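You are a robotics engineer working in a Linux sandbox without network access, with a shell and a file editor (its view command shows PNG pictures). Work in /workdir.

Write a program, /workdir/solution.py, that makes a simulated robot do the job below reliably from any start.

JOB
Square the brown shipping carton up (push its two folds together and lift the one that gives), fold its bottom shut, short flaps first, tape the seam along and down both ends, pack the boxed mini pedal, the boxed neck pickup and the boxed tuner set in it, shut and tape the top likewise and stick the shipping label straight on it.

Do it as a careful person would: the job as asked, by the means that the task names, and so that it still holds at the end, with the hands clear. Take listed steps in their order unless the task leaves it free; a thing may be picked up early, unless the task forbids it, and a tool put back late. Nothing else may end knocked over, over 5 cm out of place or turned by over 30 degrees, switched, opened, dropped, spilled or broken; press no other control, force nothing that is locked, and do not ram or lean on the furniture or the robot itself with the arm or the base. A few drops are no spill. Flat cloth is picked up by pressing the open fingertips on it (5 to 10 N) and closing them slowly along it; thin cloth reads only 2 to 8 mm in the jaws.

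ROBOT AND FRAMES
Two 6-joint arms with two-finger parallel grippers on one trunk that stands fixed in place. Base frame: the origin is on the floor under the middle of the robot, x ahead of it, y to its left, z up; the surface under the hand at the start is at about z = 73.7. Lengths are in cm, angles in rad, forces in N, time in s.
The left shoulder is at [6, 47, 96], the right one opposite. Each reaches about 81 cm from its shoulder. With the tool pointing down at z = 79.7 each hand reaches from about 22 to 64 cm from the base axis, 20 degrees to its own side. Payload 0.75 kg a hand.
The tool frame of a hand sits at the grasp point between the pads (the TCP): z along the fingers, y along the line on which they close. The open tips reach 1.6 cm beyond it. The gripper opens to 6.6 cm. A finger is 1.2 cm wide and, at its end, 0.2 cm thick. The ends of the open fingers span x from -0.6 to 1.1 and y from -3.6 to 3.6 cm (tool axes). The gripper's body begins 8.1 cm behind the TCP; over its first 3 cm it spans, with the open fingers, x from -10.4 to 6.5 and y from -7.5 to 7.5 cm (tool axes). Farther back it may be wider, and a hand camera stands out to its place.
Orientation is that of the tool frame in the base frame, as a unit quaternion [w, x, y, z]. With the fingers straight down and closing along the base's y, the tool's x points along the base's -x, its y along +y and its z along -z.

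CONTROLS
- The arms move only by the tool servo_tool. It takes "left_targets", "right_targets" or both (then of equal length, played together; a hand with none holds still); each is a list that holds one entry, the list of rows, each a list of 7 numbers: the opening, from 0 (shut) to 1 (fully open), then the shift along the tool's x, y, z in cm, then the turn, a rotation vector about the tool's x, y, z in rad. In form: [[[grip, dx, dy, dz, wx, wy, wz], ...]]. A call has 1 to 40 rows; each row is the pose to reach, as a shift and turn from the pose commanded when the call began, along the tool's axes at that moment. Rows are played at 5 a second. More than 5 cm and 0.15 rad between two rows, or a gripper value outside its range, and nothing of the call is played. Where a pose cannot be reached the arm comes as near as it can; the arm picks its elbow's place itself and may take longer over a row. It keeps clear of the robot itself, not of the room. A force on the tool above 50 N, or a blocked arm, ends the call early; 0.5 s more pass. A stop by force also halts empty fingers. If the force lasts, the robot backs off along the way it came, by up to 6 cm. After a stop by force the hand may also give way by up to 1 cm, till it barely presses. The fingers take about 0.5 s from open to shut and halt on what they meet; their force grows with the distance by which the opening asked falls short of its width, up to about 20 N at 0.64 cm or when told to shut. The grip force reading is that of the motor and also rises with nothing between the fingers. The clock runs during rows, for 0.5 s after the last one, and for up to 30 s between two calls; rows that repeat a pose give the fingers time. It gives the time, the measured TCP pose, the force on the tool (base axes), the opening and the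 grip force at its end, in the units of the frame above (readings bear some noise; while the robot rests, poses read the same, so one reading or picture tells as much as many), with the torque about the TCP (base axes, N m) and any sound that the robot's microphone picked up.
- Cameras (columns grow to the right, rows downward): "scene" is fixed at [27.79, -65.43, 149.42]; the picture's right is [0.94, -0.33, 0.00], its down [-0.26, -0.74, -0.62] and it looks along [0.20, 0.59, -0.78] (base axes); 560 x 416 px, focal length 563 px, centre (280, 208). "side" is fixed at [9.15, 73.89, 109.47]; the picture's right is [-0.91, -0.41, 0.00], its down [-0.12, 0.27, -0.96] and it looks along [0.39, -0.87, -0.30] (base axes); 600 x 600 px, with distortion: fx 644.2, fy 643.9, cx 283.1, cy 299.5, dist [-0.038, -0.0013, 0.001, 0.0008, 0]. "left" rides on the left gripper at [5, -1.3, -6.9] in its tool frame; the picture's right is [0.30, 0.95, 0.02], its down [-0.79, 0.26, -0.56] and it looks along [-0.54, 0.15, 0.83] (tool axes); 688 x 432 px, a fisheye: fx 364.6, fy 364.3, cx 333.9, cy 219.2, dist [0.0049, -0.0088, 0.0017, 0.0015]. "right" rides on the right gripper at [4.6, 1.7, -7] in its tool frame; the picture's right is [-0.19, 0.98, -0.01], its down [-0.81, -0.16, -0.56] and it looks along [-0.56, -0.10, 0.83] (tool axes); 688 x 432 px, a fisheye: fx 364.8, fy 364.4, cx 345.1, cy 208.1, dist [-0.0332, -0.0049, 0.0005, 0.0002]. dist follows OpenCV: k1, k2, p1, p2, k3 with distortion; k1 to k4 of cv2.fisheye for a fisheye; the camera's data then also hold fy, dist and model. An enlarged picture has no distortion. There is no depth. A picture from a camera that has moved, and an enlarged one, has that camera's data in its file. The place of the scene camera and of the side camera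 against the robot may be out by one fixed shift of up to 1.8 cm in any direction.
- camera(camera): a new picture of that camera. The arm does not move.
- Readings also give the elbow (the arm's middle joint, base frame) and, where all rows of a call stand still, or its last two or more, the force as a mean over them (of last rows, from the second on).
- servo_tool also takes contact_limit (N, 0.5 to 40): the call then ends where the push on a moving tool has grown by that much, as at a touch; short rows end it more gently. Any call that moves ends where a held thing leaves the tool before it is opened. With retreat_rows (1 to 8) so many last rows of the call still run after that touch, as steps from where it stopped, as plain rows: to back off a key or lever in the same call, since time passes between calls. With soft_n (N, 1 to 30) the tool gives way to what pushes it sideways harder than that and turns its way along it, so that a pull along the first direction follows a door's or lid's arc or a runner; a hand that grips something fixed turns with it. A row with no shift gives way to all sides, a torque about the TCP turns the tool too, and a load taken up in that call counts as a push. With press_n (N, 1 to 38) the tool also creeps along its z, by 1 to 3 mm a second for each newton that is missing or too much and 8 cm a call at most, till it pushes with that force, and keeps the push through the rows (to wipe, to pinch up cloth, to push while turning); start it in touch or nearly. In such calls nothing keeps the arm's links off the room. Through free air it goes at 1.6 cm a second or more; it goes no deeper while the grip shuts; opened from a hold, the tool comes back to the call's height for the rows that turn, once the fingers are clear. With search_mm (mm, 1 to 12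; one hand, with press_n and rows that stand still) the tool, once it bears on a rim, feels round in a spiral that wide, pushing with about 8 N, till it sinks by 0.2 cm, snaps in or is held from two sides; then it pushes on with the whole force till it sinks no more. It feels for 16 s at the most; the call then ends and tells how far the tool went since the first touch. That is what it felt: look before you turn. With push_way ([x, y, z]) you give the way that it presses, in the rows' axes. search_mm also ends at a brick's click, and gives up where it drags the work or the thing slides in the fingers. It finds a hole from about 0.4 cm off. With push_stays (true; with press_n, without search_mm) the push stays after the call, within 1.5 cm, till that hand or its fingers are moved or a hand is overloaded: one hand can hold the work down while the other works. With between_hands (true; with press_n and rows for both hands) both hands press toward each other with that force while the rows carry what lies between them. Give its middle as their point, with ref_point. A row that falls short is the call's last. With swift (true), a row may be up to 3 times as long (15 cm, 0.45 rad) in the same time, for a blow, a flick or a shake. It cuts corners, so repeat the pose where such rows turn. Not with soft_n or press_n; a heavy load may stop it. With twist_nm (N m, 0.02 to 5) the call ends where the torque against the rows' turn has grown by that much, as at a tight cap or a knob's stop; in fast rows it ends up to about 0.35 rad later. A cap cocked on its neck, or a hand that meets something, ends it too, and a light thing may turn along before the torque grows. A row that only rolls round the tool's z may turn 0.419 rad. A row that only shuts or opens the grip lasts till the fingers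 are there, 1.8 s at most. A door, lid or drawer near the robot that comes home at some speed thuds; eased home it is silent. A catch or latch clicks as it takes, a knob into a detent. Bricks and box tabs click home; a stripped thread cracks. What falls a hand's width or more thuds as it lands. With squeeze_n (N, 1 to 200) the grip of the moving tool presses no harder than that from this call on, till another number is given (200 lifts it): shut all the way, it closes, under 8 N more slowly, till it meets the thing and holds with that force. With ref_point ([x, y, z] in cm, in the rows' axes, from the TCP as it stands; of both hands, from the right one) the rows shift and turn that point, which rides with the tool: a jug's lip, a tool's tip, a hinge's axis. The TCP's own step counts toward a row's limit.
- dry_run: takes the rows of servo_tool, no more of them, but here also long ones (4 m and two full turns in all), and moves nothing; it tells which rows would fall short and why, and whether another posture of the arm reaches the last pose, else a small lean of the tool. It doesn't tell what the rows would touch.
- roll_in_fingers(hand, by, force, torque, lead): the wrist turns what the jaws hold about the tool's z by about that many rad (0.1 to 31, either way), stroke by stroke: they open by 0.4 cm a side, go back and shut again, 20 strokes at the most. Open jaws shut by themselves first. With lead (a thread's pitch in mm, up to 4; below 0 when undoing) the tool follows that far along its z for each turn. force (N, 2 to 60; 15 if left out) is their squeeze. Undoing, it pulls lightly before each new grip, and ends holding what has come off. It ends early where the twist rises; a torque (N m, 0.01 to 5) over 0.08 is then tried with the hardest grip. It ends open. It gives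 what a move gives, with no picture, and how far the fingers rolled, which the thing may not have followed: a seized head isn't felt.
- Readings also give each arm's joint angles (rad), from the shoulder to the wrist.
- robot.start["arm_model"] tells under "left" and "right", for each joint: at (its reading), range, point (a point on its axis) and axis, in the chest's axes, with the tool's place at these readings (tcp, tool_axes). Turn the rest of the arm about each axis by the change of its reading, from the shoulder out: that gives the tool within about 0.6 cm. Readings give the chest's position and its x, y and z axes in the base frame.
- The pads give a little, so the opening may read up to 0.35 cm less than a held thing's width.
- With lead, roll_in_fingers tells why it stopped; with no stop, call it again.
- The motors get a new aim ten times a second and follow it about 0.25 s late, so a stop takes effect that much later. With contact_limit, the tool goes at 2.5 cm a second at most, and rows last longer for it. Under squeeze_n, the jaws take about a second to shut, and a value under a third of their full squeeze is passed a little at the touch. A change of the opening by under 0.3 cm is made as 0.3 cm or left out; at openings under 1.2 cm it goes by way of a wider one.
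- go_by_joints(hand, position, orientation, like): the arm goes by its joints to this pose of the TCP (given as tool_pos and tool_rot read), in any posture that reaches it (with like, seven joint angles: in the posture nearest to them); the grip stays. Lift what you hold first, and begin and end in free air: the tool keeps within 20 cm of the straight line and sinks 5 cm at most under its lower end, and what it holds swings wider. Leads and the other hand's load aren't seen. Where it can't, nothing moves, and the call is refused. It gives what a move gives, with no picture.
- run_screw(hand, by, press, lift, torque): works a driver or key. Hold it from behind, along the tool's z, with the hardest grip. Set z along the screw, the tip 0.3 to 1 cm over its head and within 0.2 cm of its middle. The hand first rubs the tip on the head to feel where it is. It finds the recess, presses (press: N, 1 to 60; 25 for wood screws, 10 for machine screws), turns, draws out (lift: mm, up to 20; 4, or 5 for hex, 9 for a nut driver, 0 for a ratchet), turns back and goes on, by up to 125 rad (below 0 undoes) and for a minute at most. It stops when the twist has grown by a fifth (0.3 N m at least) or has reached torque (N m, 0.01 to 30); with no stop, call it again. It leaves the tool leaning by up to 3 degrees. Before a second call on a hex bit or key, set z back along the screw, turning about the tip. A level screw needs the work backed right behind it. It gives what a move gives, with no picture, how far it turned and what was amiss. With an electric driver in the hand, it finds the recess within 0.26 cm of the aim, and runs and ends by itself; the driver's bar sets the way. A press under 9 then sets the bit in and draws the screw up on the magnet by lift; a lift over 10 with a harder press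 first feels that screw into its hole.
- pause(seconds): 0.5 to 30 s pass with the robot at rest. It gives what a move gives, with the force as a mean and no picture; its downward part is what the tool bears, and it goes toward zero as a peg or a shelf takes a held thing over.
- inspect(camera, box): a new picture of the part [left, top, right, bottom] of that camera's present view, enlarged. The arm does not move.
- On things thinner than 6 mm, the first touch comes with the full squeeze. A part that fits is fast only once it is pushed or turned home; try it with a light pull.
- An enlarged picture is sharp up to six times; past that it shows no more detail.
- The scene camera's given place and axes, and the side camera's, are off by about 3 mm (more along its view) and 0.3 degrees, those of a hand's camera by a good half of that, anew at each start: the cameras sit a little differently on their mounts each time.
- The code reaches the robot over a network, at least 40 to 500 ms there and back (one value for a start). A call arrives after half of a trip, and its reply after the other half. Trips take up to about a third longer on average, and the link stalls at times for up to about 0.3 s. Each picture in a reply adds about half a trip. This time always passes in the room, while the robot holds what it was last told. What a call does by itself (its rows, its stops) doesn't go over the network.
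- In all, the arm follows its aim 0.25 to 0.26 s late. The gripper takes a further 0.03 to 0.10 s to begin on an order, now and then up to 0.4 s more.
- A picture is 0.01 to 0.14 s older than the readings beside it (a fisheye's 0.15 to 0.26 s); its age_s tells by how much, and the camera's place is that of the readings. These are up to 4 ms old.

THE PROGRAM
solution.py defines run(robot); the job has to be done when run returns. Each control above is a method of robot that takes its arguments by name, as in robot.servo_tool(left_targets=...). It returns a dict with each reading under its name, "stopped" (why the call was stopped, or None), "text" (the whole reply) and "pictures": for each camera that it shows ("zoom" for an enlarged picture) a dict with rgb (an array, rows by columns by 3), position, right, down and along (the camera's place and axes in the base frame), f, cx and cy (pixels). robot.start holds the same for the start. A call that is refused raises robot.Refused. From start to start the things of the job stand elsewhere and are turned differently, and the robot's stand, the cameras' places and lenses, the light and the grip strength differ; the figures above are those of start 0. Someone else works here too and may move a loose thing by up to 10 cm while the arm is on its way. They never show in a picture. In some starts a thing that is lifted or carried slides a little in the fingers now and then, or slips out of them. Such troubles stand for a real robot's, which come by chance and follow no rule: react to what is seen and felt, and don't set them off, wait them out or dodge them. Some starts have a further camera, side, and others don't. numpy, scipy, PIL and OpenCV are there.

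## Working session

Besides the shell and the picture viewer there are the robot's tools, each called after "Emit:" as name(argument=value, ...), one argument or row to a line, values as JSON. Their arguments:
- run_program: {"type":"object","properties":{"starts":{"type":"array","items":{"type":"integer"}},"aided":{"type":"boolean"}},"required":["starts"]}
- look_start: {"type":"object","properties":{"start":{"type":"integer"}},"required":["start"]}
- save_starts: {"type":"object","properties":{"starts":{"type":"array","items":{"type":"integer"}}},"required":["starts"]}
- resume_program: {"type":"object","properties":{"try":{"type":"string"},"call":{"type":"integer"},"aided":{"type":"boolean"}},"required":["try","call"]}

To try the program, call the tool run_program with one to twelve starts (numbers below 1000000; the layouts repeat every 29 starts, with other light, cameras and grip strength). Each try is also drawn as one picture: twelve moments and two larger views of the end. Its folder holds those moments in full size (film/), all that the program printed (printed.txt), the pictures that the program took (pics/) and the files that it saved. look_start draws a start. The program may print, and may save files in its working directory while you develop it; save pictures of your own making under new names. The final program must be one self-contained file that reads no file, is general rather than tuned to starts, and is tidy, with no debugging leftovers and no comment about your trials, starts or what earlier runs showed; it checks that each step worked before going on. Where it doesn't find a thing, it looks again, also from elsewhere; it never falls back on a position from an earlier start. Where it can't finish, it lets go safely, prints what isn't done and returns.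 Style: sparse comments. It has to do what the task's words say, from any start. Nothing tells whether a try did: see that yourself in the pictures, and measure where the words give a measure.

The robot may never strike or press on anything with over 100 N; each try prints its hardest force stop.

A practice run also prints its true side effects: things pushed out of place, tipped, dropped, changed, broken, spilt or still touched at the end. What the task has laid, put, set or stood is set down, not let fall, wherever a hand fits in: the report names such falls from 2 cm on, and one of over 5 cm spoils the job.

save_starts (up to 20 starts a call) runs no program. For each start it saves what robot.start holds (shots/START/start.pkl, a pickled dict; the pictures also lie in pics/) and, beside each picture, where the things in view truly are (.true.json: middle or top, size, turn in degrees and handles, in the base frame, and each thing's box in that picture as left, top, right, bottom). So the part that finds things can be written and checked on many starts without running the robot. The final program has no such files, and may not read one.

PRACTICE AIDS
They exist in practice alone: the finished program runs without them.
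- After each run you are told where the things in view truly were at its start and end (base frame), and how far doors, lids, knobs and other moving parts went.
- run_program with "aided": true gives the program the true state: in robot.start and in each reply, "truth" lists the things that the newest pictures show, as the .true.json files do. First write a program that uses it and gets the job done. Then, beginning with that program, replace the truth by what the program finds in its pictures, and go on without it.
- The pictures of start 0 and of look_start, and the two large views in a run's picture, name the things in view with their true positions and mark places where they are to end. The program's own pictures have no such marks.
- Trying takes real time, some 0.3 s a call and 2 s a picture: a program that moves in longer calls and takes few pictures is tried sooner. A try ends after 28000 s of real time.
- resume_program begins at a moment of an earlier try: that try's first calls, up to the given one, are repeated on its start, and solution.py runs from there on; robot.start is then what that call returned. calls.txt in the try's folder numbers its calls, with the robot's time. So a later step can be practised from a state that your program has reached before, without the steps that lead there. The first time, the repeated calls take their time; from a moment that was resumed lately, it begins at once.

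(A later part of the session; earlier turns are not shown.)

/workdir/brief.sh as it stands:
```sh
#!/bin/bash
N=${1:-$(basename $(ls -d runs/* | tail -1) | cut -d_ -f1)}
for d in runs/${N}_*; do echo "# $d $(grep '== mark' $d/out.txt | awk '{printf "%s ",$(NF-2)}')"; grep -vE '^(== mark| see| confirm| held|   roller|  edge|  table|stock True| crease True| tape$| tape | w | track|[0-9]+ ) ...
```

Emit:
run_program(
  starts=[58,60,61,65,66,68,70,71,72,73],
  aided=true,
)

```text
start 58: the program ran to its end; ended at 1274 s after 555 calls; force stops 0; side effects: none; picture: runs/146_start58/film.png
truly, at the start (base frame, cm): brown shipping carton middle [40.6, -9.1, 73.9], turned -88.0 degrees; boxed mini pedal middle [27.8, 24.4, 75.8], turned -79.0 degrees; brown shipping carton inside top [36.1, -9.2, 82.6], turned -88.0 degrees; boxed neck pickup middle [37.1, 18.2, 75.5], turned -86.0 degrees; boxed tuner set middle [45.3, 23.0, 75.6], turned -74.0 degrees; shipping label middle [54.8, 27.2, 81.2], turned -87.0 degrees; brown shipping carton left bottom flap middle [31.5, -5.8, 74.6], turned to 0.0 degrees (shut 90.0, open 0.0); brown shipping carton front bottom flap middle [31.2, -9.4, 73.9], turned to 0.0 degrees (shut 90.0, open 0.0); brown shipping carton left wall middle [40.5, -5.6, 74.6], turned to 2.0 degrees (shut 90.0, open 0.0); brown shipping carton left top flap middle [49.4, -5.3, 74.6], turned to 0.0 degrees (shut 90.0, open 0.0); brown shipping carton front top flap middle [49.9, -8.8, 73.9], turned to 0.0 degrees (shut 90.0, open 0.0); brown shipping carton back bottom flap middle [31.7, -26.3, 74.9], turned to 0.0 degrees (shut 90.0, open 0.0); brown shipping carton back wall middle [41.1, -26.1, 74.9], turned to 178.0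 degrees (shut 90.0, open 0.0); brown shipping carton right bottom flap middle [32.2, -29.8, 74.2], turned to -0.0 degrees (shut 90.0, open 0.0); brown shipping carton right wall middle [41.2, -29.6, 74.2], turned to 2.0 degrees (shut 90.0, open 0.0); brown shipping carton back top flap middle [50.5, -25.8, 74.9], turned to 0.0 degrees (shut 90.0, open 0.0)
truly, at the end (base frame, cm): brown shipping carton middle [38.3, -14.6, 78.9], turned 155.0 degrees; boxed mini pedal middle [42.9, -4.0, 76.2], turned 65.0 degrees; brown shipping carton inside top [42.0, -6.8, 74.5], turned 155.0 degrees; boxed neck pickup middle [39.0, -11.9, 76.2], turned -25.0 degrees; boxed tuner set middle [42.6, -4.5, 80.2], turned -116.0 degrees; shipping label middle [43.6, -2.7, 84.2], turned -117.0 degrees; power lead middle [35.0, 37.4, 74.0]; brown shipping carton front top flap middle [40.1, -10.7, 84.0], turned to 90.2 degrees (shut 90.0, open 0.0); power plug middle [43.6, 30.7, 74.2], turned -105.0 degrees; patch lead middle [30.7, 48.3, 74.1]; patch plug middle [40.9, 46.7, 74.4], turned -85.0 degrees; power plug middle [45.9, 42.7, 74.2], turned -72.0 degrees; brown shipping carton left top flap middle [48.7, -10.1, 83.6], turned to 90.0 degrees (shut 90.0, open 0.0); patch plug middle [40.4, 51.8, 74.4], turned -85.0 degrees; brown shipping carton right top flap middle [34.6, -3.1, 83.6], turned to 90.0 degrees (shut 90.0, open 0.0); red tape gun middle [51.8, -44.6, 76.6], turned -22.0 degrees
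truly, parts that move: brown shipping carton left bottom flap turns from 90 (shut) to 0 (open) degrees: 0 at the start, 0 to 149.8 on the way, 89.7 at the end; brown shipping carton front bottom flap turns from 90 (shut) to 0 (open) degrees: 0 at the start, -0.3 to 90.3 on the way, 90 at the end; brown shipping carton left wall turns from 90 (shut) to 0 (open) degrees: 2 at the start, 2 to 135 on the way, 87.8 at the end; brown shipping carton left top flap turns from 90 (shut) to 0 (open) degrees: 0 at the start, 0 to 147.9 on the way, 90 at the end; brown shipping carton front top flap turns from 90 (shut) to 0 (open) degrees: 0 at the start, -2.4 to 90.3 on the way, 90.2 at the end; brown shipping carton back bottom flap turns from 90 (shut) to 0 (open) degrees: 0 at the start, 0 to 90.3 on the way, 90 at the end; brown shipping carton back wall turns from 90 (shut) to 0 (open) degrees: 178 at the start, 45 to 178 on the way, 92.2 at the end; brown shipping carton right bottom flap turns from 90 (shut) to 0 (open) degrees: -0 at the start, -0 to 147.6 on the way, 89.7 at the end

start 60: the program ran to its end; ended at 1096 s after 563 calls; force stops 0; side effects: none; picture: runs/146_start60/film.png
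truly, at the start (base frame, cm): brown shipping carton middle [42.6, -10.9, 73.9], turned -100.0 degrees; boxed mini pedal middle [33.5, 19.7, 75.9], turned -99.0 degrees; brown shipping carton inside top [38.2, -10.1, 82.6], turned -100.0 degrees; boxed neck pickup middle [50.5, 23.7, 75.6], turned 85.0 degrees; boxed tuner set middle [41.8, 20.6, 75.7], turned 70.0 degrees; shipping label middle [61.8, 20.1, 81.3], turned -74.0 degrees; brown shipping carton left bottom flap middle [34.3, -5.8, 74.6], turned to 0.0 degrees (shut 90.0, open 0.0); power lead middle [42.7, 35.1, 74.0]; brown shipping carton front bottom flap middle [33.3, -9.2, 73.9], turned to 0.0 degrees (shut 90.0, open 0.0); power plug middle [52.2, 33.0, 74.3], turned -64.0 degrees; brown shipping carton left wall middle [43.2, -7.4, 74.6], turned to 2.0 degrees (shut 90.0, open 0.0); power plug middle [52.9, 37.3, 74.3], turned -102.0 degrees; brown shipping carton back bottom flap middle [30.3, -25.9, 74.9], turned to 0.0 degrees (shut 90.0, open 0.0); patch plug middle [48.2, 42.2, 74.4], turned -95.0 degrees; label feeder middle [64.3, 20.8, 77.5], turned -74.0 degrees; patch lead middle [38.2, 46.5, 74.1]
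truly, at the end (base frame, cm): brown shipping carton middle [38.5, -14.4, 79.0], turned 154.0 degrees; boxed mini pedal middle [43.6, -3.9, 76.2], turned 64.0 degrees; brown shipping carton inside top [42.3, -6.6, 74.5], turned 154.0 degrees; boxed neck pickup middle [39.6, -11.9, 76.3], turned 154.0 degrees; boxed tuner set middle [43.3, -4.5, 80.2], turned -116.0 degrees; shipping label middle [43.8, -2.6, 84.2], turned -117.0 degrees; brown shipping carton front top flap middle [40.4, -10.6, 84.0], turned to 90.2 degrees (shut 90.0, open 0.0); power lead middle [42.7, 35.1, 74.0]; patch lead middle [38.2, 46.5, 74.1]; patch plug middle [48.2, 42.2, 74.4], turned -95.0 degrees; brown shipping carton left top flap middle [49.0, -10.0, 83.7], turned to 90.3 degrees (shut 90.0, open 0.0); brown shipping carton right top flap middle [34.9, -2.9, 83.7], turned to 90.0 degrees (shut 90.0, open 0.0); power plug middle [52.2, 33.0, 74.3], turned -64.0 degrees; power plug middle [52.9, 37.3, 74.3], turned -102.0 degrees; red tape gun middle [49.5, -49.5, 76.7], turned 9.0 degrees; patch plug middle [47.5, 53.2, 74.4], turned -68.0 degrees
truly, parts that move: brown shipping carton left bottom flap turns from 90 (shut) to 0 (open) degrees: 0 at the start, 0 to 149.4 on the way, 89.7 at the end; brown shipping carton front bottom flap turns from 90 (shut) to 0 (open) degrees: 0 at the start, -1.4 to 90.3 on the way, 90 at the end; brown shipping carton left wall turns from 90 (shut) to 0 (open) degrees: 2 at the start, 2 to 135 on the way, 87.8 at the end; brown shipping carton back bottom flap turns from 90 (shut) to 0 (open) degrees: 0 at the start, 0 to 90.3 on the way, 90 at the end; brown shipping carton back wall turns from 90 (shut) to 0 (open) degrees: 178 at the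 start, 45 to 178 on the way, 92.2 at the end; brown shipping carton right bottom flap turns from 90 (shut) to 0 (open) degrees: -0 at the start, -0 to 149.9 on the way, 89.7 at the end; brown shipping carton right wall turns from 90 (shut) to 0 (open) degrees: 2 at the start, 2 to 135 on the way, 87.8 at the end; brown shipping carton back top flap turns from 90 (shut) to 0 (open) degrees: 0 at the start, -1.1 to 90.3 on the way, 90.3 at the end

start 61: the program ran to its end; ended at 1131 s after 578 calls; force stops 0; side effects: none; picture: runs/146_start61/film.png
truly, at the start (base frame, cm): brown shipping carton middle [32.7, -7.9, 74.5], turned -90.0 degrees; boxed mini pedal middle [46.7, 23.7, 76.4], turned 76.0 degrees; brown shipping carton inside top [28.2, -7.9, 83.2], turned -90.0 degrees; boxed neck pickup middle [30.2, 18.5, 76.1], turned -103.0 degrees; boxed tuner set middle [38.3, 25.1, 76.2], turned -98.0 degrees; shipping label middle [59.7, 22.0, 81.8], turned -62.0 degrees; power plug middle [46.8, 33.1, 74.9], turned -112.0 degrees; power lead middle [36.9, 37.0, 74.6]; power plug middle [47.1, 40.6, 74.9], turned -70.0 degrees; label feeder middle [62.0, 23.2, 78.1], turned -62.0 degrees; brown shipping carton left bottom flap middle [23.7, -4.4, 75.2], turned to 0.0 degrees (shut 90.0, open 0.0); brown shipping carton left wall middle [32.7, -4.4, 75.2], turned to 2.0 degrees (shut 90.0, open 0.0); brown shipping carton front bottom flap middle [23.3, -7.9, 74.5], turned to 0.0 degrees (shut 90.0, open 0.0); brown shipping carton left top flap middle [41.7, -4.4, 75.2], turned to 0.0 degrees (shut 90.0, open 0.0); patch lead middle [33.4, 46.6, 74.7]; brown shipping carton front top flap middle [42.1, -7.9, 74.5], turned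 to 0.0 degrees (shut 90.0, open 0.0)
truly, at the end (base frame, cm): brown shipping carton middle [38.2, -14.7, 79.5], turned 154.0 degrees; boxed mini pedal middle [43.1, -4.0, 76.8], turned 64.0 degrees; brown shipping carton inside top [42.1, -6.9, 75.1], turned 154.0 degrees; boxed neck pickup middle [39.3, -12.1, 76.8], turned -26.0 degrees; boxed tuner set middle [42.9, -4.7, 80.8], turned 63.0 degrees; shipping label middle [43.6, -3.1, 84.9], turned -119.0 degrees; power lead middle [36.9, 37.0, 74.6]; brown shipping carton front top flap middle [40.1, -10.8, 84.6], turned to 90.2 degrees (shut 90.0, open 0.0); patch lead middle [33.4, 46.6, 74.7]; red tape gun middle [45.3, -45.8, 77.2], turned 63.0 degrees; power plug middle [46.8, 33.1, 74.9], turned -112.0 degrees; power plug middle [47.1, 40.6, 74.9], turned -70.0 degrees; patch plug middle [43.7, 48.7, 75.0], turned -68.0 degrees; brown shipping carton left top flap middle [48.8, -10.4, 84.2], turned to 90.2 degrees (shut 90.0, open 0.0); brown shipping carton right top flap middle [34.8, -3.1, 84.2], turned to 90.2 degrees (shut 90.0, open 0.0); brown shipping carton back top flap middle [43.4, -2.7, 84.6], turned to 90.3 degrees (shut 90.0, open 0.0)
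truly, parts that move: brown shipping carton left bottom flap turns from 90 (shut) to 0 (open) degrees: 0 at the start, 0 to 149 on the way, 89.7 at the end; brown shipping carton left wall turns from 90 (shut) to 0 (open) degrees: 2 at the start, 2 to 135 on the way, 87.8 at the end; brown shipping carton front bottom flap turns from 90 (shut) to 0 (open) degrees: 0 at the start, -0.8 to 90.3 on the way, 90 at the end; brown shipping carton left top flap turns from 90 (shut) to 0 (open) degrees: 0 at the start, 0 to 151.7 on the way, 90.2 at the end; brown shipping carton front top flap turns from 90 (shut) to 0 (open) degrees: 0 at the start, -1.5 to 90.3 on the way, 90.2 at the end; brown shipping carton back wall turns from 90 (shut) to 0 (open) degrees: 178 at the start, 45 to 178 on the way, 92.2 at the end; brown shipping carton back bottom flap turns from 90 (shut) to 0 (open) degrees: 0 at the start, 0 to 90.3 on the way, 90 at the end; brown shipping carton back top flap turns from 90 (shut) to 0 (open) degrees: 0 at the start, 0 to 90.3 on the way, 90.3 at the end

start 65: the program ran to its end; ended at 1121 s after 557 calls; force stops 0; side effects: none; picture: runs/146_start65/film.png
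truly, at the start (base frame, cm): brown shipping carton middle [42.2, 1.3, 74.8], turned -84.0 degrees; boxed mini pedal middle [37.8, 21.4, 76.8], turned 126.0 degrees; brown shipping carton inside top [37.8, 0.9, 83.5], turned -84.0 degrees; boxed neck pickup middle [39.3, 31.8, 76.5], turned -31.0 degrees; boxed tuner set middle [27.2, 24.8, 76.6], turned 110.0 degrees; shipping label middle [56.7, 27.4, 82.2], turned -84.0 degrees; brown shipping carton front bottom flap middle [32.9, 0.4, 74.8], turned to 0.0 degrees (shut 90.0, open 0.0); brown shipping carton left bottom flap middle [32.9, 3.9, 75.5], turned to 0.0 degrees (shut 90.0, open 0.0); brown shipping carton back bottom flap middle [34.5, -16.5, 75.8], turned to 0.0 degrees (shut 90.0, open 0.0); brown shipping carton left wall middle [41.9, 4.8, 75.5], turned to 2.0 degrees (shut 90.0, open 0.0); brown shipping carton back wall middle [43.9, -15.6, 75.8], turned to 178.0 degrees (shut 90.0, open 0.0); brown shipping carton right bottom flap middle [35.2, -19.9, 75.1], turned to -0.0 degrees (shut 90.0, open 0.0); brown shipping carton right wall middle [44.2, -19.1, 75.1], turned to 2.0 degrees (shut 90.0, open 0.0); brown shipping carton front top flap middle [51.5, 2.2, 74.8], turned to 0.0 degrees (shut 90.0, open 0.0); brown shipping carton left top flap middle [50.8, 5.7, 75.5], turned to 0.0 degrees (shut 90.0, open 0.0); brown shipping carton back top flap middle [53.2, -14.7, 75.8], turned to 0.0 degrees (shut 90.0, open 0.0)
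truly, at the end (base frame, cm): brown shipping carton middle [38.4, -13.4, 79.9], turned 156.0 degrees; boxed mini pedal middle [42.9, -2.6, 77.1], turned -114.0 degrees; brown shipping carton inside top [41.9, -5.5, 75.4], turned 156.0 degrees; boxed neck pickup middle [39.4, -10.7, 77.2], turned -24.0 degrees; boxed tuner set middle [42.4, -3.2, 81.1], turned -113.0 degrees; shipping label middle [43.3, -1.5, 85.2], turned -116.0 degrees; power lead middle [31.9, 39.9, 74.9]; brown shipping carton front top flap middle [40.2, -9.4, 85.0], turned to 90.2 degrees (shut 90.0, open 0.0); power plug middle [39.3, 43.1, 75.2], turned -98.0 degrees; power plug middle [43.5, 40.9, 75.2], turned -95.0 degrees; red tape gun middle [49.1, -41.3, 77.6], turned 25.0 degrees; patch plug middle [37.1, 52.5, 75.3], turned -75.0 degrees; patch lead middle [25.7, 52.6, 75.0]; brown shipping carton left top flap middle [48.8, -8.6, 84.6], turned to 90.0 degrees (shut 90.0, open 0.0); brown shipping carton right top flap middle [34.5, -2.0, 84.6], turned to 90.0 degrees (shut 90.0, open 0.0); brown shipping carton back top flap middle [43.1, -1.2, 84.9], turned to 90.3 degrees (shut 90.0, open 0.0)
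truly, parts that move: brown shipping carton front bottom flap turns from 90 (shut) to 0 (open) degrees: 0 at the start, -1.3 to 90.3 on the way, 90 at the end; brown shipping carton left bottom flap turns from 90 (shut) to 0 (open) degrees: 0 at the start, 0 to 150.1 on the way, 89.7 at the end; brown shipping carton back bottom flap turns from 90 (shut) to 0 (open) degrees: 0 at the start, 0 to 90.3 on the way, 90 at the end; brown shipping carton left wall turns from 90 (shut) to 0 (open) degrees: 2 at the start, 2 to 135 on the way, 87.8 at the end; brown shipping carton back wall turns from 90 (shut) to 0 (open) degrees: 178 at the start, 45 to 178 on the way, 92.2 at the end; brown shipping carton right bottom flap turns from 90 (shut) to 0 (open) degrees: -0 at the start, -0 to 148.9 on the way, 89.7 at the end; brown shipping carton right wall turns from 90 (shut) to 0 (open) degrees: 2 at the start, 2 to 135 on the way, 87.8 at the end; brown shipping carton front top flap turns from 90 (shut) to 0 (open) degrees: 0 at the start, -1.4 to 90.3 on the way, 90.2 at the end

start 66: the program ran to its end; ended at 1062 s after 538 calls; force stops 0; side effects: none; picture: runs/146_start66/film.png
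truly, at the start (base frame, cm): brown shipping carton middle [47.6, -3.3, 74.4], turned -81.0 degrees; boxed mini pedal middle [52.1, 23.0, 76.3], turned 90.0 degrees; brown shipping carton inside top [43.2, -4.0, 83.1], turned -81.0 degrees; boxed neck pickup middle [34.0, 18.7, 76.0], turned 83.0 degrees; boxed tuner set middle [42.0, 21.9, 76.1], turned -90.0 degrees; shipping label middle [61.6, 31.5, 81.7], turned -68.0 degrees; brown shipping carton left bottom flap middle [38.1, -1.2, 75.1], turned to 0.0 degrees (shut 90.0, open 0.0); brown shipping carton front bottom flap middle [38.3, -4.8, 74.4], turned to 0.0 degrees (shut 90.0, open 0.0); brown shipping carton left wall middle [47.0, 0.2, 75.1], turned to 2.0 degrees (shut 90.0, open 0.0); power plug middle [46.0, 38.4, 74.8], turned -72.0 degrees; power lead middle [39.5, 41.5, 74.5]; brown shipping carton back bottom flap middle [41.0, -21.5, 75.4], turned to 0.0 degrees (shut 90.0, open 0.0); brown shipping carton right bottom flap middle [41.9, -25.0, 74.7], turned to -0.0 degrees (shut 90.0, open 0.0); brown shipping carton back wall middle [50.3, -20.1, 75.4], turned to 178.0 degrees (shut 90.0, open 0.0); brown shipping carton left top flap middle [55.9, 1.6, 75.1], turned to 0.0 degrees (shut 90.0, open 0.0); label feeder middle [64.0, 32.5, 78.0], turned -68.0 degrees
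truly, at the end (base frame, cm): brown shipping carton middle [38.0, -13.5, 79.4], turned 156.0 degrees; boxed mini pedal middle [42.3, -2.8, 76.7], turned 67.0 degrees; brown shipping carton inside top [41.4, -5.5, 75.0], turned 156.0 degrees; boxed neck pickup middle [38.8, -10.8, 76.7], turned 156.0 degrees; boxed tuner set middle [42.1, -3.4, 80.7], turned 67.0 degrees; shipping label middle [43.0, -1.8, 84.7], turned -113.0 degrees; power lead middle [39.5, 41.5, 74.5]; brown shipping carton front top flap middle [39.7, -9.5, 84.5], turned to 90.2 degrees (shut 90.0, open 0.0); power plug middle [46.0, 38.4, 74.8], turned -72.0 degrees; brown shipping carton left top flap middle [48.3, -8.6, 84.1], turned to 90.0 degrees (shut 90.0, open 0.0); patch plug middle [43.2, 53.8, 74.9], turned -99.0 degrees; brown shipping carton right top flap middle [34.0, -2.1, 84.1], turned to 90.0 degrees (shut 90.0, open 0.0); patch lead middle [33.0, 57.3, 74.6]; red tape gun middle [54.7, -42.7, 77.1], turned 17.0 degrees; power plug middle [51.8, 47.7, 74.8], turned -69.0 degrees; brown shipping carton back top flap middle [42.6, -1.2, 84.5], turned to 90.3 degrees (shut 90.0, open 0.0)
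truly, parts that move: brown shipping carton left bottom flap turns from 90 (shut) to 0 (open) degrees: 0 at the start, 0 to 150.1 on the way, 89.7 at the end; brown shipping carton front bottom flap turns from 90 (shut) to 0 (open) degrees: 0 at the start, -0.4 to 90.3 on the way, 90 at the end; brown shipping carton left wall turns from 90 (shut) to 0 (open) degrees: 2 at the start, 2 to 135 on the way, 87.8 at the end; brown shipping carton back bottom flap turns from 90 (shut) to 0 (open) degrees: 0 at the start, 0 to 90.3 on the way, 90 at the end; brown shipping carton right bottom flap turns from 90 (shut) to 0 (open) degrees: -0 at the start, -0 to 148.5 on the way, 89.7 at the end; brown shipping carton back wall turns from 90 (shut) to 0 (open) degrees: 178 at the start, 45 to 178 on the way, 92.2 at the end; brown shipping carton left top flap turns from 90 (shut) to 0 (open) degrees: 0 at the start, 0 to 149.2 on the way, 90 at the end; brown shipping carton right wall turns from 90 (shut) to 0 (open) degrees: 2 at the start, 2 to 135 on the way, 87.8 at the end

start 68: the program ran to its end; ended at 1354 s after 655 calls; force stops 1, the hardest at 50 N; side effects: none; picture: runs/146_start68/film.png
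truly, at the start (base frame, cm): brown shipping carton middle [46.4, -7.3, 74.9], turned -100.0 degrees; boxed mini pedal middle [39.8, 25.4, 76.8], turned -89.0 degrees; brown shipping carton inside top [42.0, -6.5, 83.6], turned -100.0 degrees; boxed neck pickup middle [41.9, 10.1, 76.5], turned -179.0 degrees; boxed tuner set middle [28.4, 6.4, 76.6], turned -16.0 degrees; shipping label middle [55.7, 15.3, 82.3], turned -115.0 degrees; brown shipping carton front bottom flap middle [37.2, -5.6, 74.9], turned to 0.0 degrees (shut 90.0, open 0.0); brown shipping carton left bottom flap middle [38.2, -2.2, 75.6], turned to 0.0 degrees (shut 90.0, open 0.0); brown shipping carton back bottom flap middle [34.1, -22.3, 75.9], turned to 0.0 degrees (shut 90.0, open 0.0); brown shipping carton left wall middle [47.0, -3.8, 75.6], turned to 2.0 degrees (shut 90.0, open 0.0); brown shipping carton right bottom flap middle [33.8, -25.8, 75.2], turned to -0.0 degrees (shut 90.0, open 0.0); brown shipping carton back wall middle [43.3, -24.0, 75.9], turned to 178.0 degrees (shut 90.0, open 0.0); brown shipping carton right wall middle [42.7, -27.5, 75.2], turned to 2.0 degrees (shut 90.0, open 0.0); label feeder middle [58.1, 14.2, 78.5], turned -115.0 degrees; brown shipping carton left top flap middle [55.9, -5.5, 75.6], turned to 0.0 degrees (shut 90.0, open 0.0); brown shipping carton front top flap middle [55.6, -9.0, 74.9], turned to 0.0 degrees (shut 90.0, open 0.0)
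truly, at the end (base frame, cm): brown shipping carton middle [38.1, -14.2, 80.0], turned 154.0 degrees; boxed mini pedal middle [43.1, -3.8, 77.2], turned 65.0 degrees; brown shipping carton inside top [41.9, -6.4, 75.5], turned 154.0 degrees; boxed neck pickup middle [39.1, -11.6, 77.3], turned 154.0 degrees; boxed tuner set middle [42.8, -4.7, 81.2], turned 65.0 degrees; shipping label middle [43.7, -2.6, 85.3], turned -115.0 degrees; power lead middle [32.9, 38.6, 75.0]; red tape gun middle [36.7, -43.4, 77.6], turned -48.0 degrees; brown shipping carton front top flap middle [40.0, -10.3, 85.0], turned to 90.2 degrees (shut 90.0, open 0.0); patch lead middle [34.6, 46.6, 75.1]; power plug middle [44.0, 37.7, 75.3], turned -90.0 degrees; patch plug middle [44.8, 47.2, 75.4], turned -66.0 degrees; brown shipping carton left top flap middle [48.6, -9.8, 84.7], turned to 90.0 degrees (shut 90.0, open 0.0); patch plug middle [43.2, 52.8, 75.4], turned -71.0 degrees; brown shipping carton right top flap middle [34.5, -2.7, 84.7], turned to 90.0 degrees (shut 90.0, open 0.0); brown shipping carton back top flap middle [43.2, -2.2, 85.0], turned to 90.3 degrees (shut 90.0, open 0.0)
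truly, parts that move: brown shipping carton front bottom flap turns from 90 (shut) to 0 (open) degrees: 0 at the start, -1.7 to 90.3 on the way, 90 at the end; brown shipping carton left bottom flap turns from 90 (shut) to 0 (open) degrees: 0 at the start, 0 to 147.8 on the way, 89.7 at the end; brown shipping carton back bottom flap turns from 90 (shut) to 0 (open) degrees: 0 at the start, 0 to 90.3 on the way, 90 at the end; brown shipping carton left wall turns from 90 (shut) to 0 (open) degrees: 2 at the start, 2 to 135 on the way, 87.8 at the end; brown shipping carton right bottom flap turns from 90 (shut) to 0 (open) degrees: -0 at the start, -0 to 148.6 on the way, 89.7 at the end; brown shipping carton back wall turns from 90 (shut) to 0 (open) degrees: 178 at the start, 45 to 178 on the way, 92.2 at the end; brown shipping carton right wall turns from 90 (shut) to 0 (open) degrees: 2 at the start, 2 to 135 on the way, 87.8 at the end; brown shipping carton left top flap turns from 90 (shut) to 0 (open) degrees: 0 at the start, 0 to 151 on the way, 90 at the end

start 70: the program ran to its end; ended at 1117 s after 542 calls; force stops 0; side effects: none; picture: runs/146_start70/film.png
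truly, at the start (base frame, cm): brown shipping carton middle [48.5, -3.3, 74.3], turned -96.0 degrees; boxed mini pedal middle [38.9, 28.7, 76.3], turned 55.0 degrees; brown shipping carton inside top [44.1, -2.8, 83.0], turned -96.0 degrees; boxed neck pickup middle [33.6, 14.9, 76.0], turned 15.0 degrees; boxed tuner set middle [55.0, 18.5, 76.1], turned -62.0 degrees; shipping label middle [68.0, 16.0, 81.7], turned -67.0 degrees; brown shipping carton back bottom flap middle [37.4, -19.2, 75.3], turned to 0.0 degrees (shut 90.0, open 0.0); brown shipping carton front bottom flap middle [39.2, -2.3, 74.3], turned to 0.0 degrees (shut 90.0, open 0.0); brown shipping carton left bottom flap middle [40.0, 1.2, 75.0], turned to 0.0 degrees (shut 90.0, open 0.0); brown shipping carton right bottom flap middle [37.5, -22.7, 74.6], turned to -0.0 degrees (shut 90.0, open 0.0); power plug middle [49.7, 34.3, 74.7], turned -127.0 degrees; brown shipping carton back wall middle [46.8, -20.2, 75.3], turned to 178.0 degrees (shut 90.0, open 0.0); power lead middle [42.0, 42.9, 74.4]; brown shipping carton left wall middle [48.9, 0.2, 75.0], turned to 2.0 degrees (shut 90.0, open 0.0); power plug middle [53.0, 46.8, 74.7], turned -83.0 degrees; patch plug middle [45.3, 49.1, 74.8], turned -144.0 degrees
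truly, at the end (base frame, cm): brown shipping carton middle [38.3, -14.3, 79.4], turned 153.0 degrees; boxed mini pedal middle [43.1, -3.7, 76.6], turned -116.0 degrees; brown shipping carton inside top [42.1, -6.5, 74.9], turned 153.0 degrees; boxed neck pickup middle [39.4, -11.7, 76.7], turned -27.0 degrees; boxed tuner set middle [42.9, -4.4, 80.6], turned 64.0 degrees; shipping label middle [43.7, -2.9, 84.7], turned -119.0 degrees; red tape gun middle [39.4, -37.9, 77.1], turned -12.0 degrees; brown shipping carton front top flap middle [40.2, -10.4, 84.5], turned to 90.2 degrees (shut 90.0, open 0.0); power lead middle [42.0, 42.9, 74.4]; power plug middle [49.7, 34.3, 74.7], turned -127.0 degrees; brown shipping carton left top flap middle [48.8, -10.0, 84.1], turned to 90.0 degrees (shut 90.0, open 0.0); patch plug middle [45.3, 49.1, 74.8], turned -144.0 degrees; brown shipping carton right top flap middle [34.9, -2.7, 84.1], turned to 90.0 degrees (shut 90.0, open 0.0); brown shipping carton back top flap middle [43.5, -2.3, 84.5], turned to 90.3 degrees (shut 90.0, open 0.0); power plug middle [53.0, 46.8, 74.7], turned -83.0 degrees; brown shipping carton front bottom flap middle [40.2, -10.4, 74.3], turned to 90.0 degrees (shut 90.0, open 0.0)
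truly, parts that move: brown shipping carton back bottom flap turns from 90 (shut) to 0 (open) degrees: 0 at the start, 0 to 90.3 on the way, 90 at the end; brown shipping carton front bottom flap turns from 90 (shut) to 0 (open) degrees: 0 at the start, -0.1 to 90.3 on the way, 90 at the end; brown shipping carton left bottom flap turns from 90 (shut) to 0 (open) degrees: 0 at the start, 0 to 148.9 on the way, 89.7 at the end; brown shipping carton right bottom flap turns from 90 (shut) to 0 (open) degrees: -0 at the start, -0 to 148.2 on the way, 89.7 at the end; brown shipping carton back wall turns from 90 (shut) to 0 (open) degrees: 178 at the start, 45 to 178 on the way, 92.2 at the end; brown shipping carton left wall turns from 90 (shut) to 0 (open) degrees: 2 at the start, 2 to 135 on the way, 87.8 at the end; brown shipping carton back top flap turns from 90 (shut) to 0 (open) degrees: 0 at the start, -0.4 to 90.3 on the way, 90.3 at the end; brown shipping carton right top flap turns from 90 (shut) to 0 (open) degrees: -0 at the start, -0 to 148.8 on the way, 90 at the end

start 71: the program ran to its end; ended at 1237 s after 613 calls; force stops 0; side effects: none; picture: runs/146_start71/film.png
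truly, at the start (base frame, cm): brown shipping carton middle [44.6, -11.3, 75.1], turned -96.0 degrees; boxed mini pedal middle [39.4, 9.1, 77.0], turned -75.0 degrees; brown shipping carton inside top [40.2, -10.8, 83.8], turned -96.0 degrees; boxed neck pickup middle [54.0, 15.7, 76.7], turned -101.0 degrees; boxed tuner set middle [46.0, 20.5, 76.8], turned -104.0 degrees; shipping label middle [67.2, 19.6, 82.5], turned -118.0 degrees; brown shipping carton left bottom flap middle [36.0, -6.8, 75.8], turned to 0.0 degrees (shut 90.0, open 0.0); brown shipping carton front bottom flap middle [35.3, -10.3, 75.1], turned to 0.0 degrees (shut 90.0, open 0.0); brown shipping carton left wall middle [45.0, -7.8, 75.8], turned to 2.0 degrees (shut 90.0, open 0.0); brown shipping carton back bottom flap middle [33.4, -27.2, 76.1], turned to 0.0 degrees (shut 90.0, open 0.0); brown shipping carton right bottom flap middle [33.5, -30.7, 75.4], turned to -0.0 degrees (shut 90.0, open 0.0); brown shipping carton back wall middle [42.8, -28.2, 76.1], turned to 178.0 degrees (shut 90.0, open 0.0); brown shipping carton left top flap middle [53.9, -8.7, 75.8], turned to 0.0 degrees (shut 90.0, open 0.0); power lead middle [41.5, 37.6, 75.2]; brown shipping carton front top flap middle [53.9, -12.3, 75.1], turned to 0.0 degrees (shut 90.0, open 0.0); brown shipping carton right wall middle [42.4, -31.7, 75.4], turned to 2.0 degrees (shut 90.0, open 0.0)
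truly, at the end (base frame, cm): brown shipping carton middle [38.6, -15.1, 80.2], turned 155.0 degrees; boxed mini pedal middle [43.4, -4.4, 77.4], turned -115.0 degrees; brown shipping carton inside top [42.2, -7.2, 75.7], turned 155.0 degrees; boxed neck pickup middle [39.7, -12.5, 77.4], turned -25.0 degrees; boxed tuner set middle [43.1, -5.0, 81.4], turned 66.0 degrees; shipping label middle [43.7, -3.3, 85.4], turned -118.0 degrees; brown shipping carton front top flap middle [40.4, -11.1, 85.2], turned to 90.2 degrees (shut 90.0, open 0.0); power lead middle [41.5, 37.6, 75.2]; power plug middle [50.2, 33.5, 75.5], turned -95.0 degrees; patch lead middle [45.9, 47.0, 75.3]; brown shipping carton left top flap middle [49.0, -10.5, 84.9], turned to 90.0 degrees (shut 90.0, open 0.0); brown shipping carton right top flap middle [34.9, -3.6, 84.9], turned to 90.0 degrees (shut 90.0, open 0.0); power plug middle [52.5, 36.8, 75.5], turned -108.0 degrees; red tape gun middle [51.2, -51.1, 77.8], turned 67.0 degrees; patch plug middle [54.5, 39.7, 75.6], turned -115.0 degrees; brown shipping carton back top flap middle [43.5, -2.9, 85.2], turned to 90.3 degrees (shut 90.0, open 0.0)
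truly, parts that move: brown shipping carton left bottom flap turns from 90 (shut) to 0 (open) degrees: 0 at the start, 0 to 149.3 on the way, 89.7 at the end; brown shipping carton front bottom flap turns from 90 (shut) to 0 (open) degrees: 0 at the start, -1 to 90.3 on the way, 90 at the end; brown shipping carton left wall turns from 90 (shut) to 0 (open) degrees: 2 at the start, 2 to 135 on the way, 87.7 at the end; brown shipping carton back bottom flap turns from 90 (shut) to 0 (open) degrees: 0 at the start, 0 to 90.3 on the way, 90 at the end; brown shipping carton right bottom flap turns from 90 (shut) to 0 (open) degrees: -0 at the start, -0 to 149.6 on the way, 89.7 at the end; brown shipping carton back wall turns from 90 (shut) to 0 (open) degrees: 178 at the start, 45 to 178 on the way, 92.3 at the end; brown shipping carton left top flap turns from 90 (shut) to 0 (open) degrees: 0 at the start, 0 to 150.5 on the way, 90 at the end; brown shipping carton front top flap turns from 90 (shut) to 0 (open) degrees: 0 at the start, -2.2 to 90.3 on the way, 90.2 at the end

start 72: the program ran to its end; ended at 1142 s after 559 calls; force stops 0; side effects: none; picture: runs/146_start72/film.png
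truly, at the start (base frame, cm): brown shipping carton middle [44.8, -11.0, 74.2], turned -71.0 degrees; boxed mini pedal middle [30.3, 27.1, 76.1], turned 102.0 degrees; brown shipping carton inside top [40.6, -12.4, 82.8], turned -71.0 degrees; boxed neck pickup middle [41.3, 17.6, 75.8], turned -89.0 degrees; boxed tuner set middle [31.8, 7.5, 75.9], turned -101.0 degrees; shipping label middle [51.9, 20.9, 81.5], turned -85.0 degrees; brown shipping carton left bottom flap middle [35.2, -10.5, 74.9], turned to 0.0 degrees (shut 90.0, open 0.0); brown shipping carton front bottom flap middle [35.9, -14.0, 74.2], turned to 0.0 degrees (shut 90.0, open 0.0); brown shipping carton left wall middle [43.7, -7.7, 74.9], turned to 2.0 degrees (shut 90.0, open 0.0); brown shipping carton back bottom flap middle [41.3, -30.1, 75.2], turned to 0.0 degrees (shut 90.0, open 0.0); brown shipping carton back wall middle [50.2, -27.1, 75.2], turned to 178.0 degrees (shut 90.0, open 0.0); brown shipping carton right bottom flap middle [42.8, -33.3, 74.5], turned to -0.0 degrees (shut 90.0, open 0.0); brown shipping carton left top flap middle [52.2, -4.8, 74.9], turned to 0.0 degrees (shut 90.0, open 0.0); brown shipping carton front top flap middle [53.7, -8.0, 74.2], turned to 0.0 degrees (shut 90.0, open 0.0); label feeder middle [54.5, 21.2, 77.7], turned -85.0 degrees; brown shipping carton right wall middle [51.4, -30.4, 74.5], turned to 2.0 degrees (shut 90.0, open 0.0)
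truly, at the end (base frame, cm): brown shipping carton middle [38.2, -13.0, 79.2], turned 156.0 degrees; boxed mini pedal middle [42.8, -2.4, 76.4], turned 66.0 degrees; brown shipping carton inside top [41.7, -5.1, 74.8], turned 156.0 degrees; boxed neck pickup middle [38.9, -10.3, 76.5], turned 156.0 degrees; boxed tuner set middle [42.2, -2.8, 80.4], turned 65.0 degrees; shipping label middle [43.2, -1.2, 84.6], turned -114.0 degrees; power lead middle [34.7, 41.0, 74.3]; power plug middle [38.9, 39.2, 74.6], turned -127.0 degrees; brown shipping carton front top flap middle [39.9, -9.1, 84.3], turned to 90.2 degrees (shut 90.0, open 0.0); patch plug middle [41.4, 43.9, 74.7], turned -98.0 degrees; patch lead middle [31.0, 48.7, 74.4]; power plug middle [47.4, 40.5, 74.6], turned -111.0 degrees; brown shipping carton left top flap middle [48.5, -8.3, 83.9], turned to 90.0 degrees (shut 90.0, open 0.0); brown shipping carton right top flap middle [34.3, -1.6, 83.9], turned to 90.0 degrees (shut 90.0, open 0.0); patch plug middle [39.8, 56.7, 74.7], turned -61.0 degrees; label feeder middle [54.5, 21.0, 77.7], turned -84.0 degrees
truly, parts that move: brown shipping carton left bottom flap turns from 90 (shut) to 0 (open) degrees: 0 at the start, 0 to 149 on the way, 89.7 at the end; brown shipping carton front bottom flap turns from 90 (shut) to 0 (open) degrees: 0 at the start, -0.6 to 90.3 on the way, 90 at the end; brown shipping carton left wall turns from 90 (shut) to 0 (open) degrees: 2 at the start, 2 to 135 on the way, 87.8 at the end; brown shipping carton back bottom flap turns from 90 (shut) to 0 (open) degrees: 0 at the start, 0 to 90.3 on the way, 90 at the end; brown shipping carton back wall turns from 90 (shut) to 0 (open) degrees: 178 at the start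, 45 to 178 on the way, 92.2 at the end; brown shipping carton right bottom flap turns from 90 (shut) to 0 (open) degrees: -0 at the start, -0 to 147.7 on the way, 89.7 at the end; brown shipping carton left top flap turns from 90 (shut) to 0 (open) degrees: 0 at the start, 0 to 148.6 on the way, 90 at the end; brown shipping carton front top flap turns from 90 (shut) to 0 (open) degrees: 0 at the start, -2.2 to 90.3 on the way, 90.2 at the end

start 73: the program ran to its end; ended at 1228 s after 558 calls; force stops 0; side effects: none; picture: runs/146_start73/film.png
truly, at the start (base frame, cm): brown shipping carton middle [48.0, -5.9, 73.6], turned -98.0 degrees; boxed mini pedal middle [53.3, 27.6, 75.5], turned 84.0 degrees; brown shipping carton inside top [43.6, -5.3, 82.2], turned -98.0 degrees; boxed neck pickup middle [32.4, 19.8, 75.2], turned 92.0 degrees; boxed tuner set middle [43.4, 14.4, 75.3], turned 107.0 degrees; shipping label middle [64.9, 21.4, 80.9], turned -107.0 degrees; brown shipping carton back bottom flap middle [36.2, -21.3, 74.5], turned to 0.0 degrees (shut 90.0, open 0.0); brown shipping carton front bottom flap middle [38.7, -4.5, 73.6], turned to 0.0 degrees (shut 90.0, open 0.0); brown shipping carton left bottom flap middle [39.6, -1.1, 74.3], turned to 0.0 degrees (shut 90.0, open 0.0); brown shipping carton right bottom flap middle [36.1, -24.9, 73.9], turned to -0.0 degrees (shut 90.0, open 0.0); power lead middle [38.6, 37.6, 73.7]; brown shipping carton back wall middle [45.5, -22.7, 74.5], turned to 178.0 degrees (shut 90.0, open 0.0); power plug middle [48.8, 33.8, 73.9], turned -70.0 degrees; brown shipping carton left wall middle [48.5, -2.4, 74.3], turned to 2.0 degrees (shut 90.0, open 0.0); brown shipping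 carton right wall middle [45.0, -26.2, 73.9], turned to 2.0 degrees (shut 90.0, open 0.0); brown shipping carton back top flap middle [54.8, -24.1, 74.5], turned to 0.0 degrees (shut 90.0, open 0.0)
truly, at the end (base frame, cm): brown shipping carton middle [38.1, -13.9, 78.6], turned 154.0 degrees; boxed mini pedal middle [42.9, -3.3, 75.8], turned -116.0 degrees; brown shipping carton inside top [41.8, -6.0, 74.2], turned 154.0 degrees; boxed neck pickup middle [39.1, -11.3, 75.9], turned 154.0 degrees; boxed tuner set middle [42.5, -3.9, 79.8], turned 65.0 degrees; shipping label middle [43.2, -2.3, 83.9], turned -117.0 degrees; power lead middle [38.6, 37.6, 73.7]; brown shipping carton front top flap middle [39.9, -10.0, 83.7], turned to 90.2 degrees (shut 90.0, open 0.0); red tape gun middle [43.6, -46.9, 76.3], turned 10.0 degrees; power plug middle [48.8, 33.8, 73.9], turned -70.0 degrees; power plug middle [48.0, 44.6, 73.9], turned -71.0 degrees; brown shipping carton left top flap middle [48.6, -9.4, 83.3], turned to 90.0 degrees (shut 90.0, open 0.0); brown shipping carton right top flap middle [34.5, -2.4, 83.3], turned to 90.0 degrees (shut 90.0, open 0.0); patch plug middle [49.1, 51.0, 74.1], turned -133.0 degrees; brown shipping carton back top flap middle [43.1, -1.8, 83.7], turned to 90.3 degrees (shut 90.0, open 0.0); brown shipping carton front bottom flap middle [39.9, -10.0, 73.6], turned to 90.0 degrees (shut 90.0, open 0.0)
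truly, parts that move: brown shipping carton back bottom flap turns from 90 (shut) to 0 (open) degrees: 0 at the start, 0 to 90.3 on the way, 90 at the end; brown shipping carton front bottom flap turns from 90 (shut) to 0 (open) degrees: 0 at the start, -0.1 to 90.3 on the way, 90 at the end; brown shipping carton left bottom flap turns from 90 (shut) to 0 (open) degrees: 0 at the start, 0 to 149.6 on the way, 89.7 at the end; brown shipping carton right bottom flap turns from 90 (shut) to 0 (open) degrees: -0 at the start, -0 to 148.9 on the way, 89.7 at the end; brown shipping carton back wall turns from 90 (shut) to 0 (open) degrees: 178 at the start, 45 to 178 on the way, 92.2 at the end; brown shipping carton left wall turns from 90 (shut) to 0 (open) degrees: 2 at the start, 2 to 135 on the way, 87.8 at the end; brown shipping carton right wall turns from 90 (shut) to 0 (open) degrees: 2 at the start, 2 to 135 on the way, 87.8 at the end; brown shipping carton back top flap turns from 90 (shut) to 0 (open) degrees: 0 at the start, -1 to 90.3 on the way, 90.3 at the end
```

```bash
cd /workdir && ./brief.sh
```

```text
# runs/146_start58 27 56 109 161 248 273 384 436 522 554 
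 grip 171 rise 0.56 pad [-5.38 -1.87 -2.86] 2.16
 taped True [] [(4.1), (6.1)]
('mini', [-0.1, 2.9, 2.7], 0, 0) ('neck', [-0.2, -5.9, 2.7], 0, 0) ('tune', [-0.0, 2.3, 6.7], -1, 0)
 grip 446 rise 0.49 pad [-5.25 -1.7  -2.85] 2.02
 taped True [] [(7.0), (7.0)]
 labelled [0.6]
label [ 0.05  4.34 10.67] -1.7
# runs/146_start60 27 27 109 160 252 277 388 439 531 562 
 grip 175 rise -0.54 pad [-5.21 -1.82 -2.86] 2.02
 taped True [] [(6.3), (6.2)]
('mini', [0.3, 3.0, 2.2], 0, 0) ('neck', [0.1, -5.9, 2.3], 0, 0) ('tune', [0.2, 2.3, 6.2], 0, 0)
 grip 454 rise -0.58 pad [-5.39 -1.74 -2.79] 2.09
 taped True [] [(7.0), (7.0)]
 labelled [0.51]
label [-0.    4.27 10.19] -1.3
# runs/146_start61 27 41 122 173 266 291 402 453 546 577 
 grip 187 rise -0.40 pad [-5.27 -1.67 -2.81] 2.03
  CLIP 238 left 0.4 [-0.88  0.94  0.31 -0.27  1.42  0.51]
 taped True [] [(6.0), (6.1)]
('mini', [0.0, 3.0, 2.4], 0, 0) ('neck', [0.1, -5.9, 2.4], 0, 0) ('tune', [0.1, 2.3, 6.4], 0, 0)
 grip 468 rise -0.44 pad [-5.43 -1.48 -2.8 ] 2.09
 taped True [] [(7.0), (7.0)]
 labelled [0.51]
label [-0.04  4.11 10.55] -2.4
# runs/146_start65 27 56 108 159 248 273 384 435 524 556 
 grip 171 rise 0.00 pad [-5.42 -1.8  -2.82] 2.01
 taped True [] [(5.9), (6.2)]
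('mini', [-0.0, 3.0, 2.5], 0, 0) ('neck', [0.1, -5.9, 2.6], 0, 0) ('tune', [-0.2, 2.2, 6.5], 0, 0)
 grip 447 rise 0.02 pad [-5.25 -1.87 -2.84] 2.17
 taped True [] [(7.0), (7.0)]
 labelled [0.55]
label [-0.04  4.19 10.58] -2.3
# runs/146_start66 27 27 77 128 218 243 366 417 506 537 
 grip 140 rise -0.02 pad [-5.28 -2.01 -2.8 ] 2.09
 taped True [] [(6.0), (6.2)]
Setback: the neck pickup is not where it was
   at 265 [0.15] l lag=[0.  0.  0.1] F=[ 2. -1.  4.] r lag=[ 0.   0.1 -0.1] F=[8. 2. 6.] [6.61, 6.54]
  CLIP 323 left 0.4 [-0.63  0.96  0.31  0.4   2.09 -2.03]
('mini', [0.0, 2.8, 2.6], 0, 0) ('neck', [0.0, -6.0, 2.6], 0, 0) ('tune', [0.1, 2.2, 6.6], 0, 0)
 grip 429 rise -0.04 pad [-5.28 -1.86 -2.81] 2.09
 taped True [] [(7.0), (7.0)]
 labelled [0.57]
label [ 0.26  4.04 10.58] 0.5
# runs/146_start68 27 56 111 162 343 370 481 532 622 654 
 grip 175 rise -0.18 pad [-5.14 -2.16 -2.7 ] 2.16
 taped False [] []
 grip 266 rise -0.20 pad [-5.25 -1.98 -2.82] 2.16
 taped True [] [(5.1), (6.2)]
  STOP 346 6 (right hand): the force on the tool passed its limit at 50 N (the re
('mini', [0.3, 2.9, 2.7], 0, 0) ('neck', [0.0, -5.9, 2.8], 0, 0) ('tune', [0.5, 2.0, 6.7], 0, 0)
 grip 545 rise -0.21 pad [-5.07 -2.02 -2.83] 2.11
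 taped True [] [(7.0), (7.0)]
 labelled [0.56]
label [ 0.37  4.22 10.75] 0.5
# runs/146_start70 27 41 95 146 235 260 371 422 510 541 
 grip 157 rise 0.18 pad [-5.34 -2.   -2.81] 2.09
 taped True [] [(5.7), (6.0)]
('mini', [-0.1, 2.9, 2.6], 0, 0) ('neck', [0.3, -5.9, 2.7], 0, 0) ('tune', [0.1, 2.2, 6.6], 0, 0)
 grip 433 rise 0.17 pad [-5.18 -1.75 -2.8 ] 2.09
 taped True [] [(7.0), (7.0)]
 labelled [0.52]
label [ 0.04  3.94 10.72] -2.4
# runs/146_start71 27 56 135 185 285 310 421 472 580 612 
 grip 200 rise -0.34 pad [-5.43 -1.69 -2.8 ] 2.16
  CLIP 256 left 0.8 [-0.88  0.91  0.31 -0.26  1.44  0.47]
 taped True [] [(6.2), (6.1)]
('mini', [0.2, 3.0, 2.4], 0, 0) ('neck', [0.2, -5.9, 2.5], 0, 0) ('tune', [0.2, 2.4, 6.4], 1, 0)
 grip 486 rise -0.29 pad [-5.04 -1.61 -2.88] 2.01
 taped True [] [(7.0), (7.0)]
 labelled [0.48]
label [ 0.02  4.14 10.42] -3.2
# runs/146_start72 27 56 110 161 249 274 385 438 526 558 
 grip 172 rise 0.25 pad [-5.38 -1.86 -2.74] 2.03
 taped True [] [(5.9), (6.1)]
('mini', [0.2, 3.0, 2.8], -1, 0) ('neck', [-0.1, -5.9, 2.8], -1, 0) ('tune', [-0.2, 2.3, 6.8], -1, 0)
 grip 449 rise 0.20 pad [-5.46 -1.56 -2.7 ] 2.03
 taped True [] [(7.0), (7.0)]
 labelled [0.5]
label [ 0.07  4.14 10.86] 0.0
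# runs/146_start73 27 56 107 158 248 273 384 436 525 557 
 grip 171 rise -0.05 pad [-5.39 -1.91 -2.81] 2.01
 taped True [] [(6.3), (6.2)]
('mini', [0.1, 3.0, 2.6], 0, 0) ('neck', [0.1, -5.9, 2.6], 0, 0) ('tune', [0.0, 2.3, 6.6], 1, 0)
 grip 449 rise -0.07 pad [-5.39 -1.82 -2.8 ] 2.01
 taped True [] [(7.0), (7.0)]
 labelled [0.51]
label [-0.07  3.96 10.58] -1.4
```

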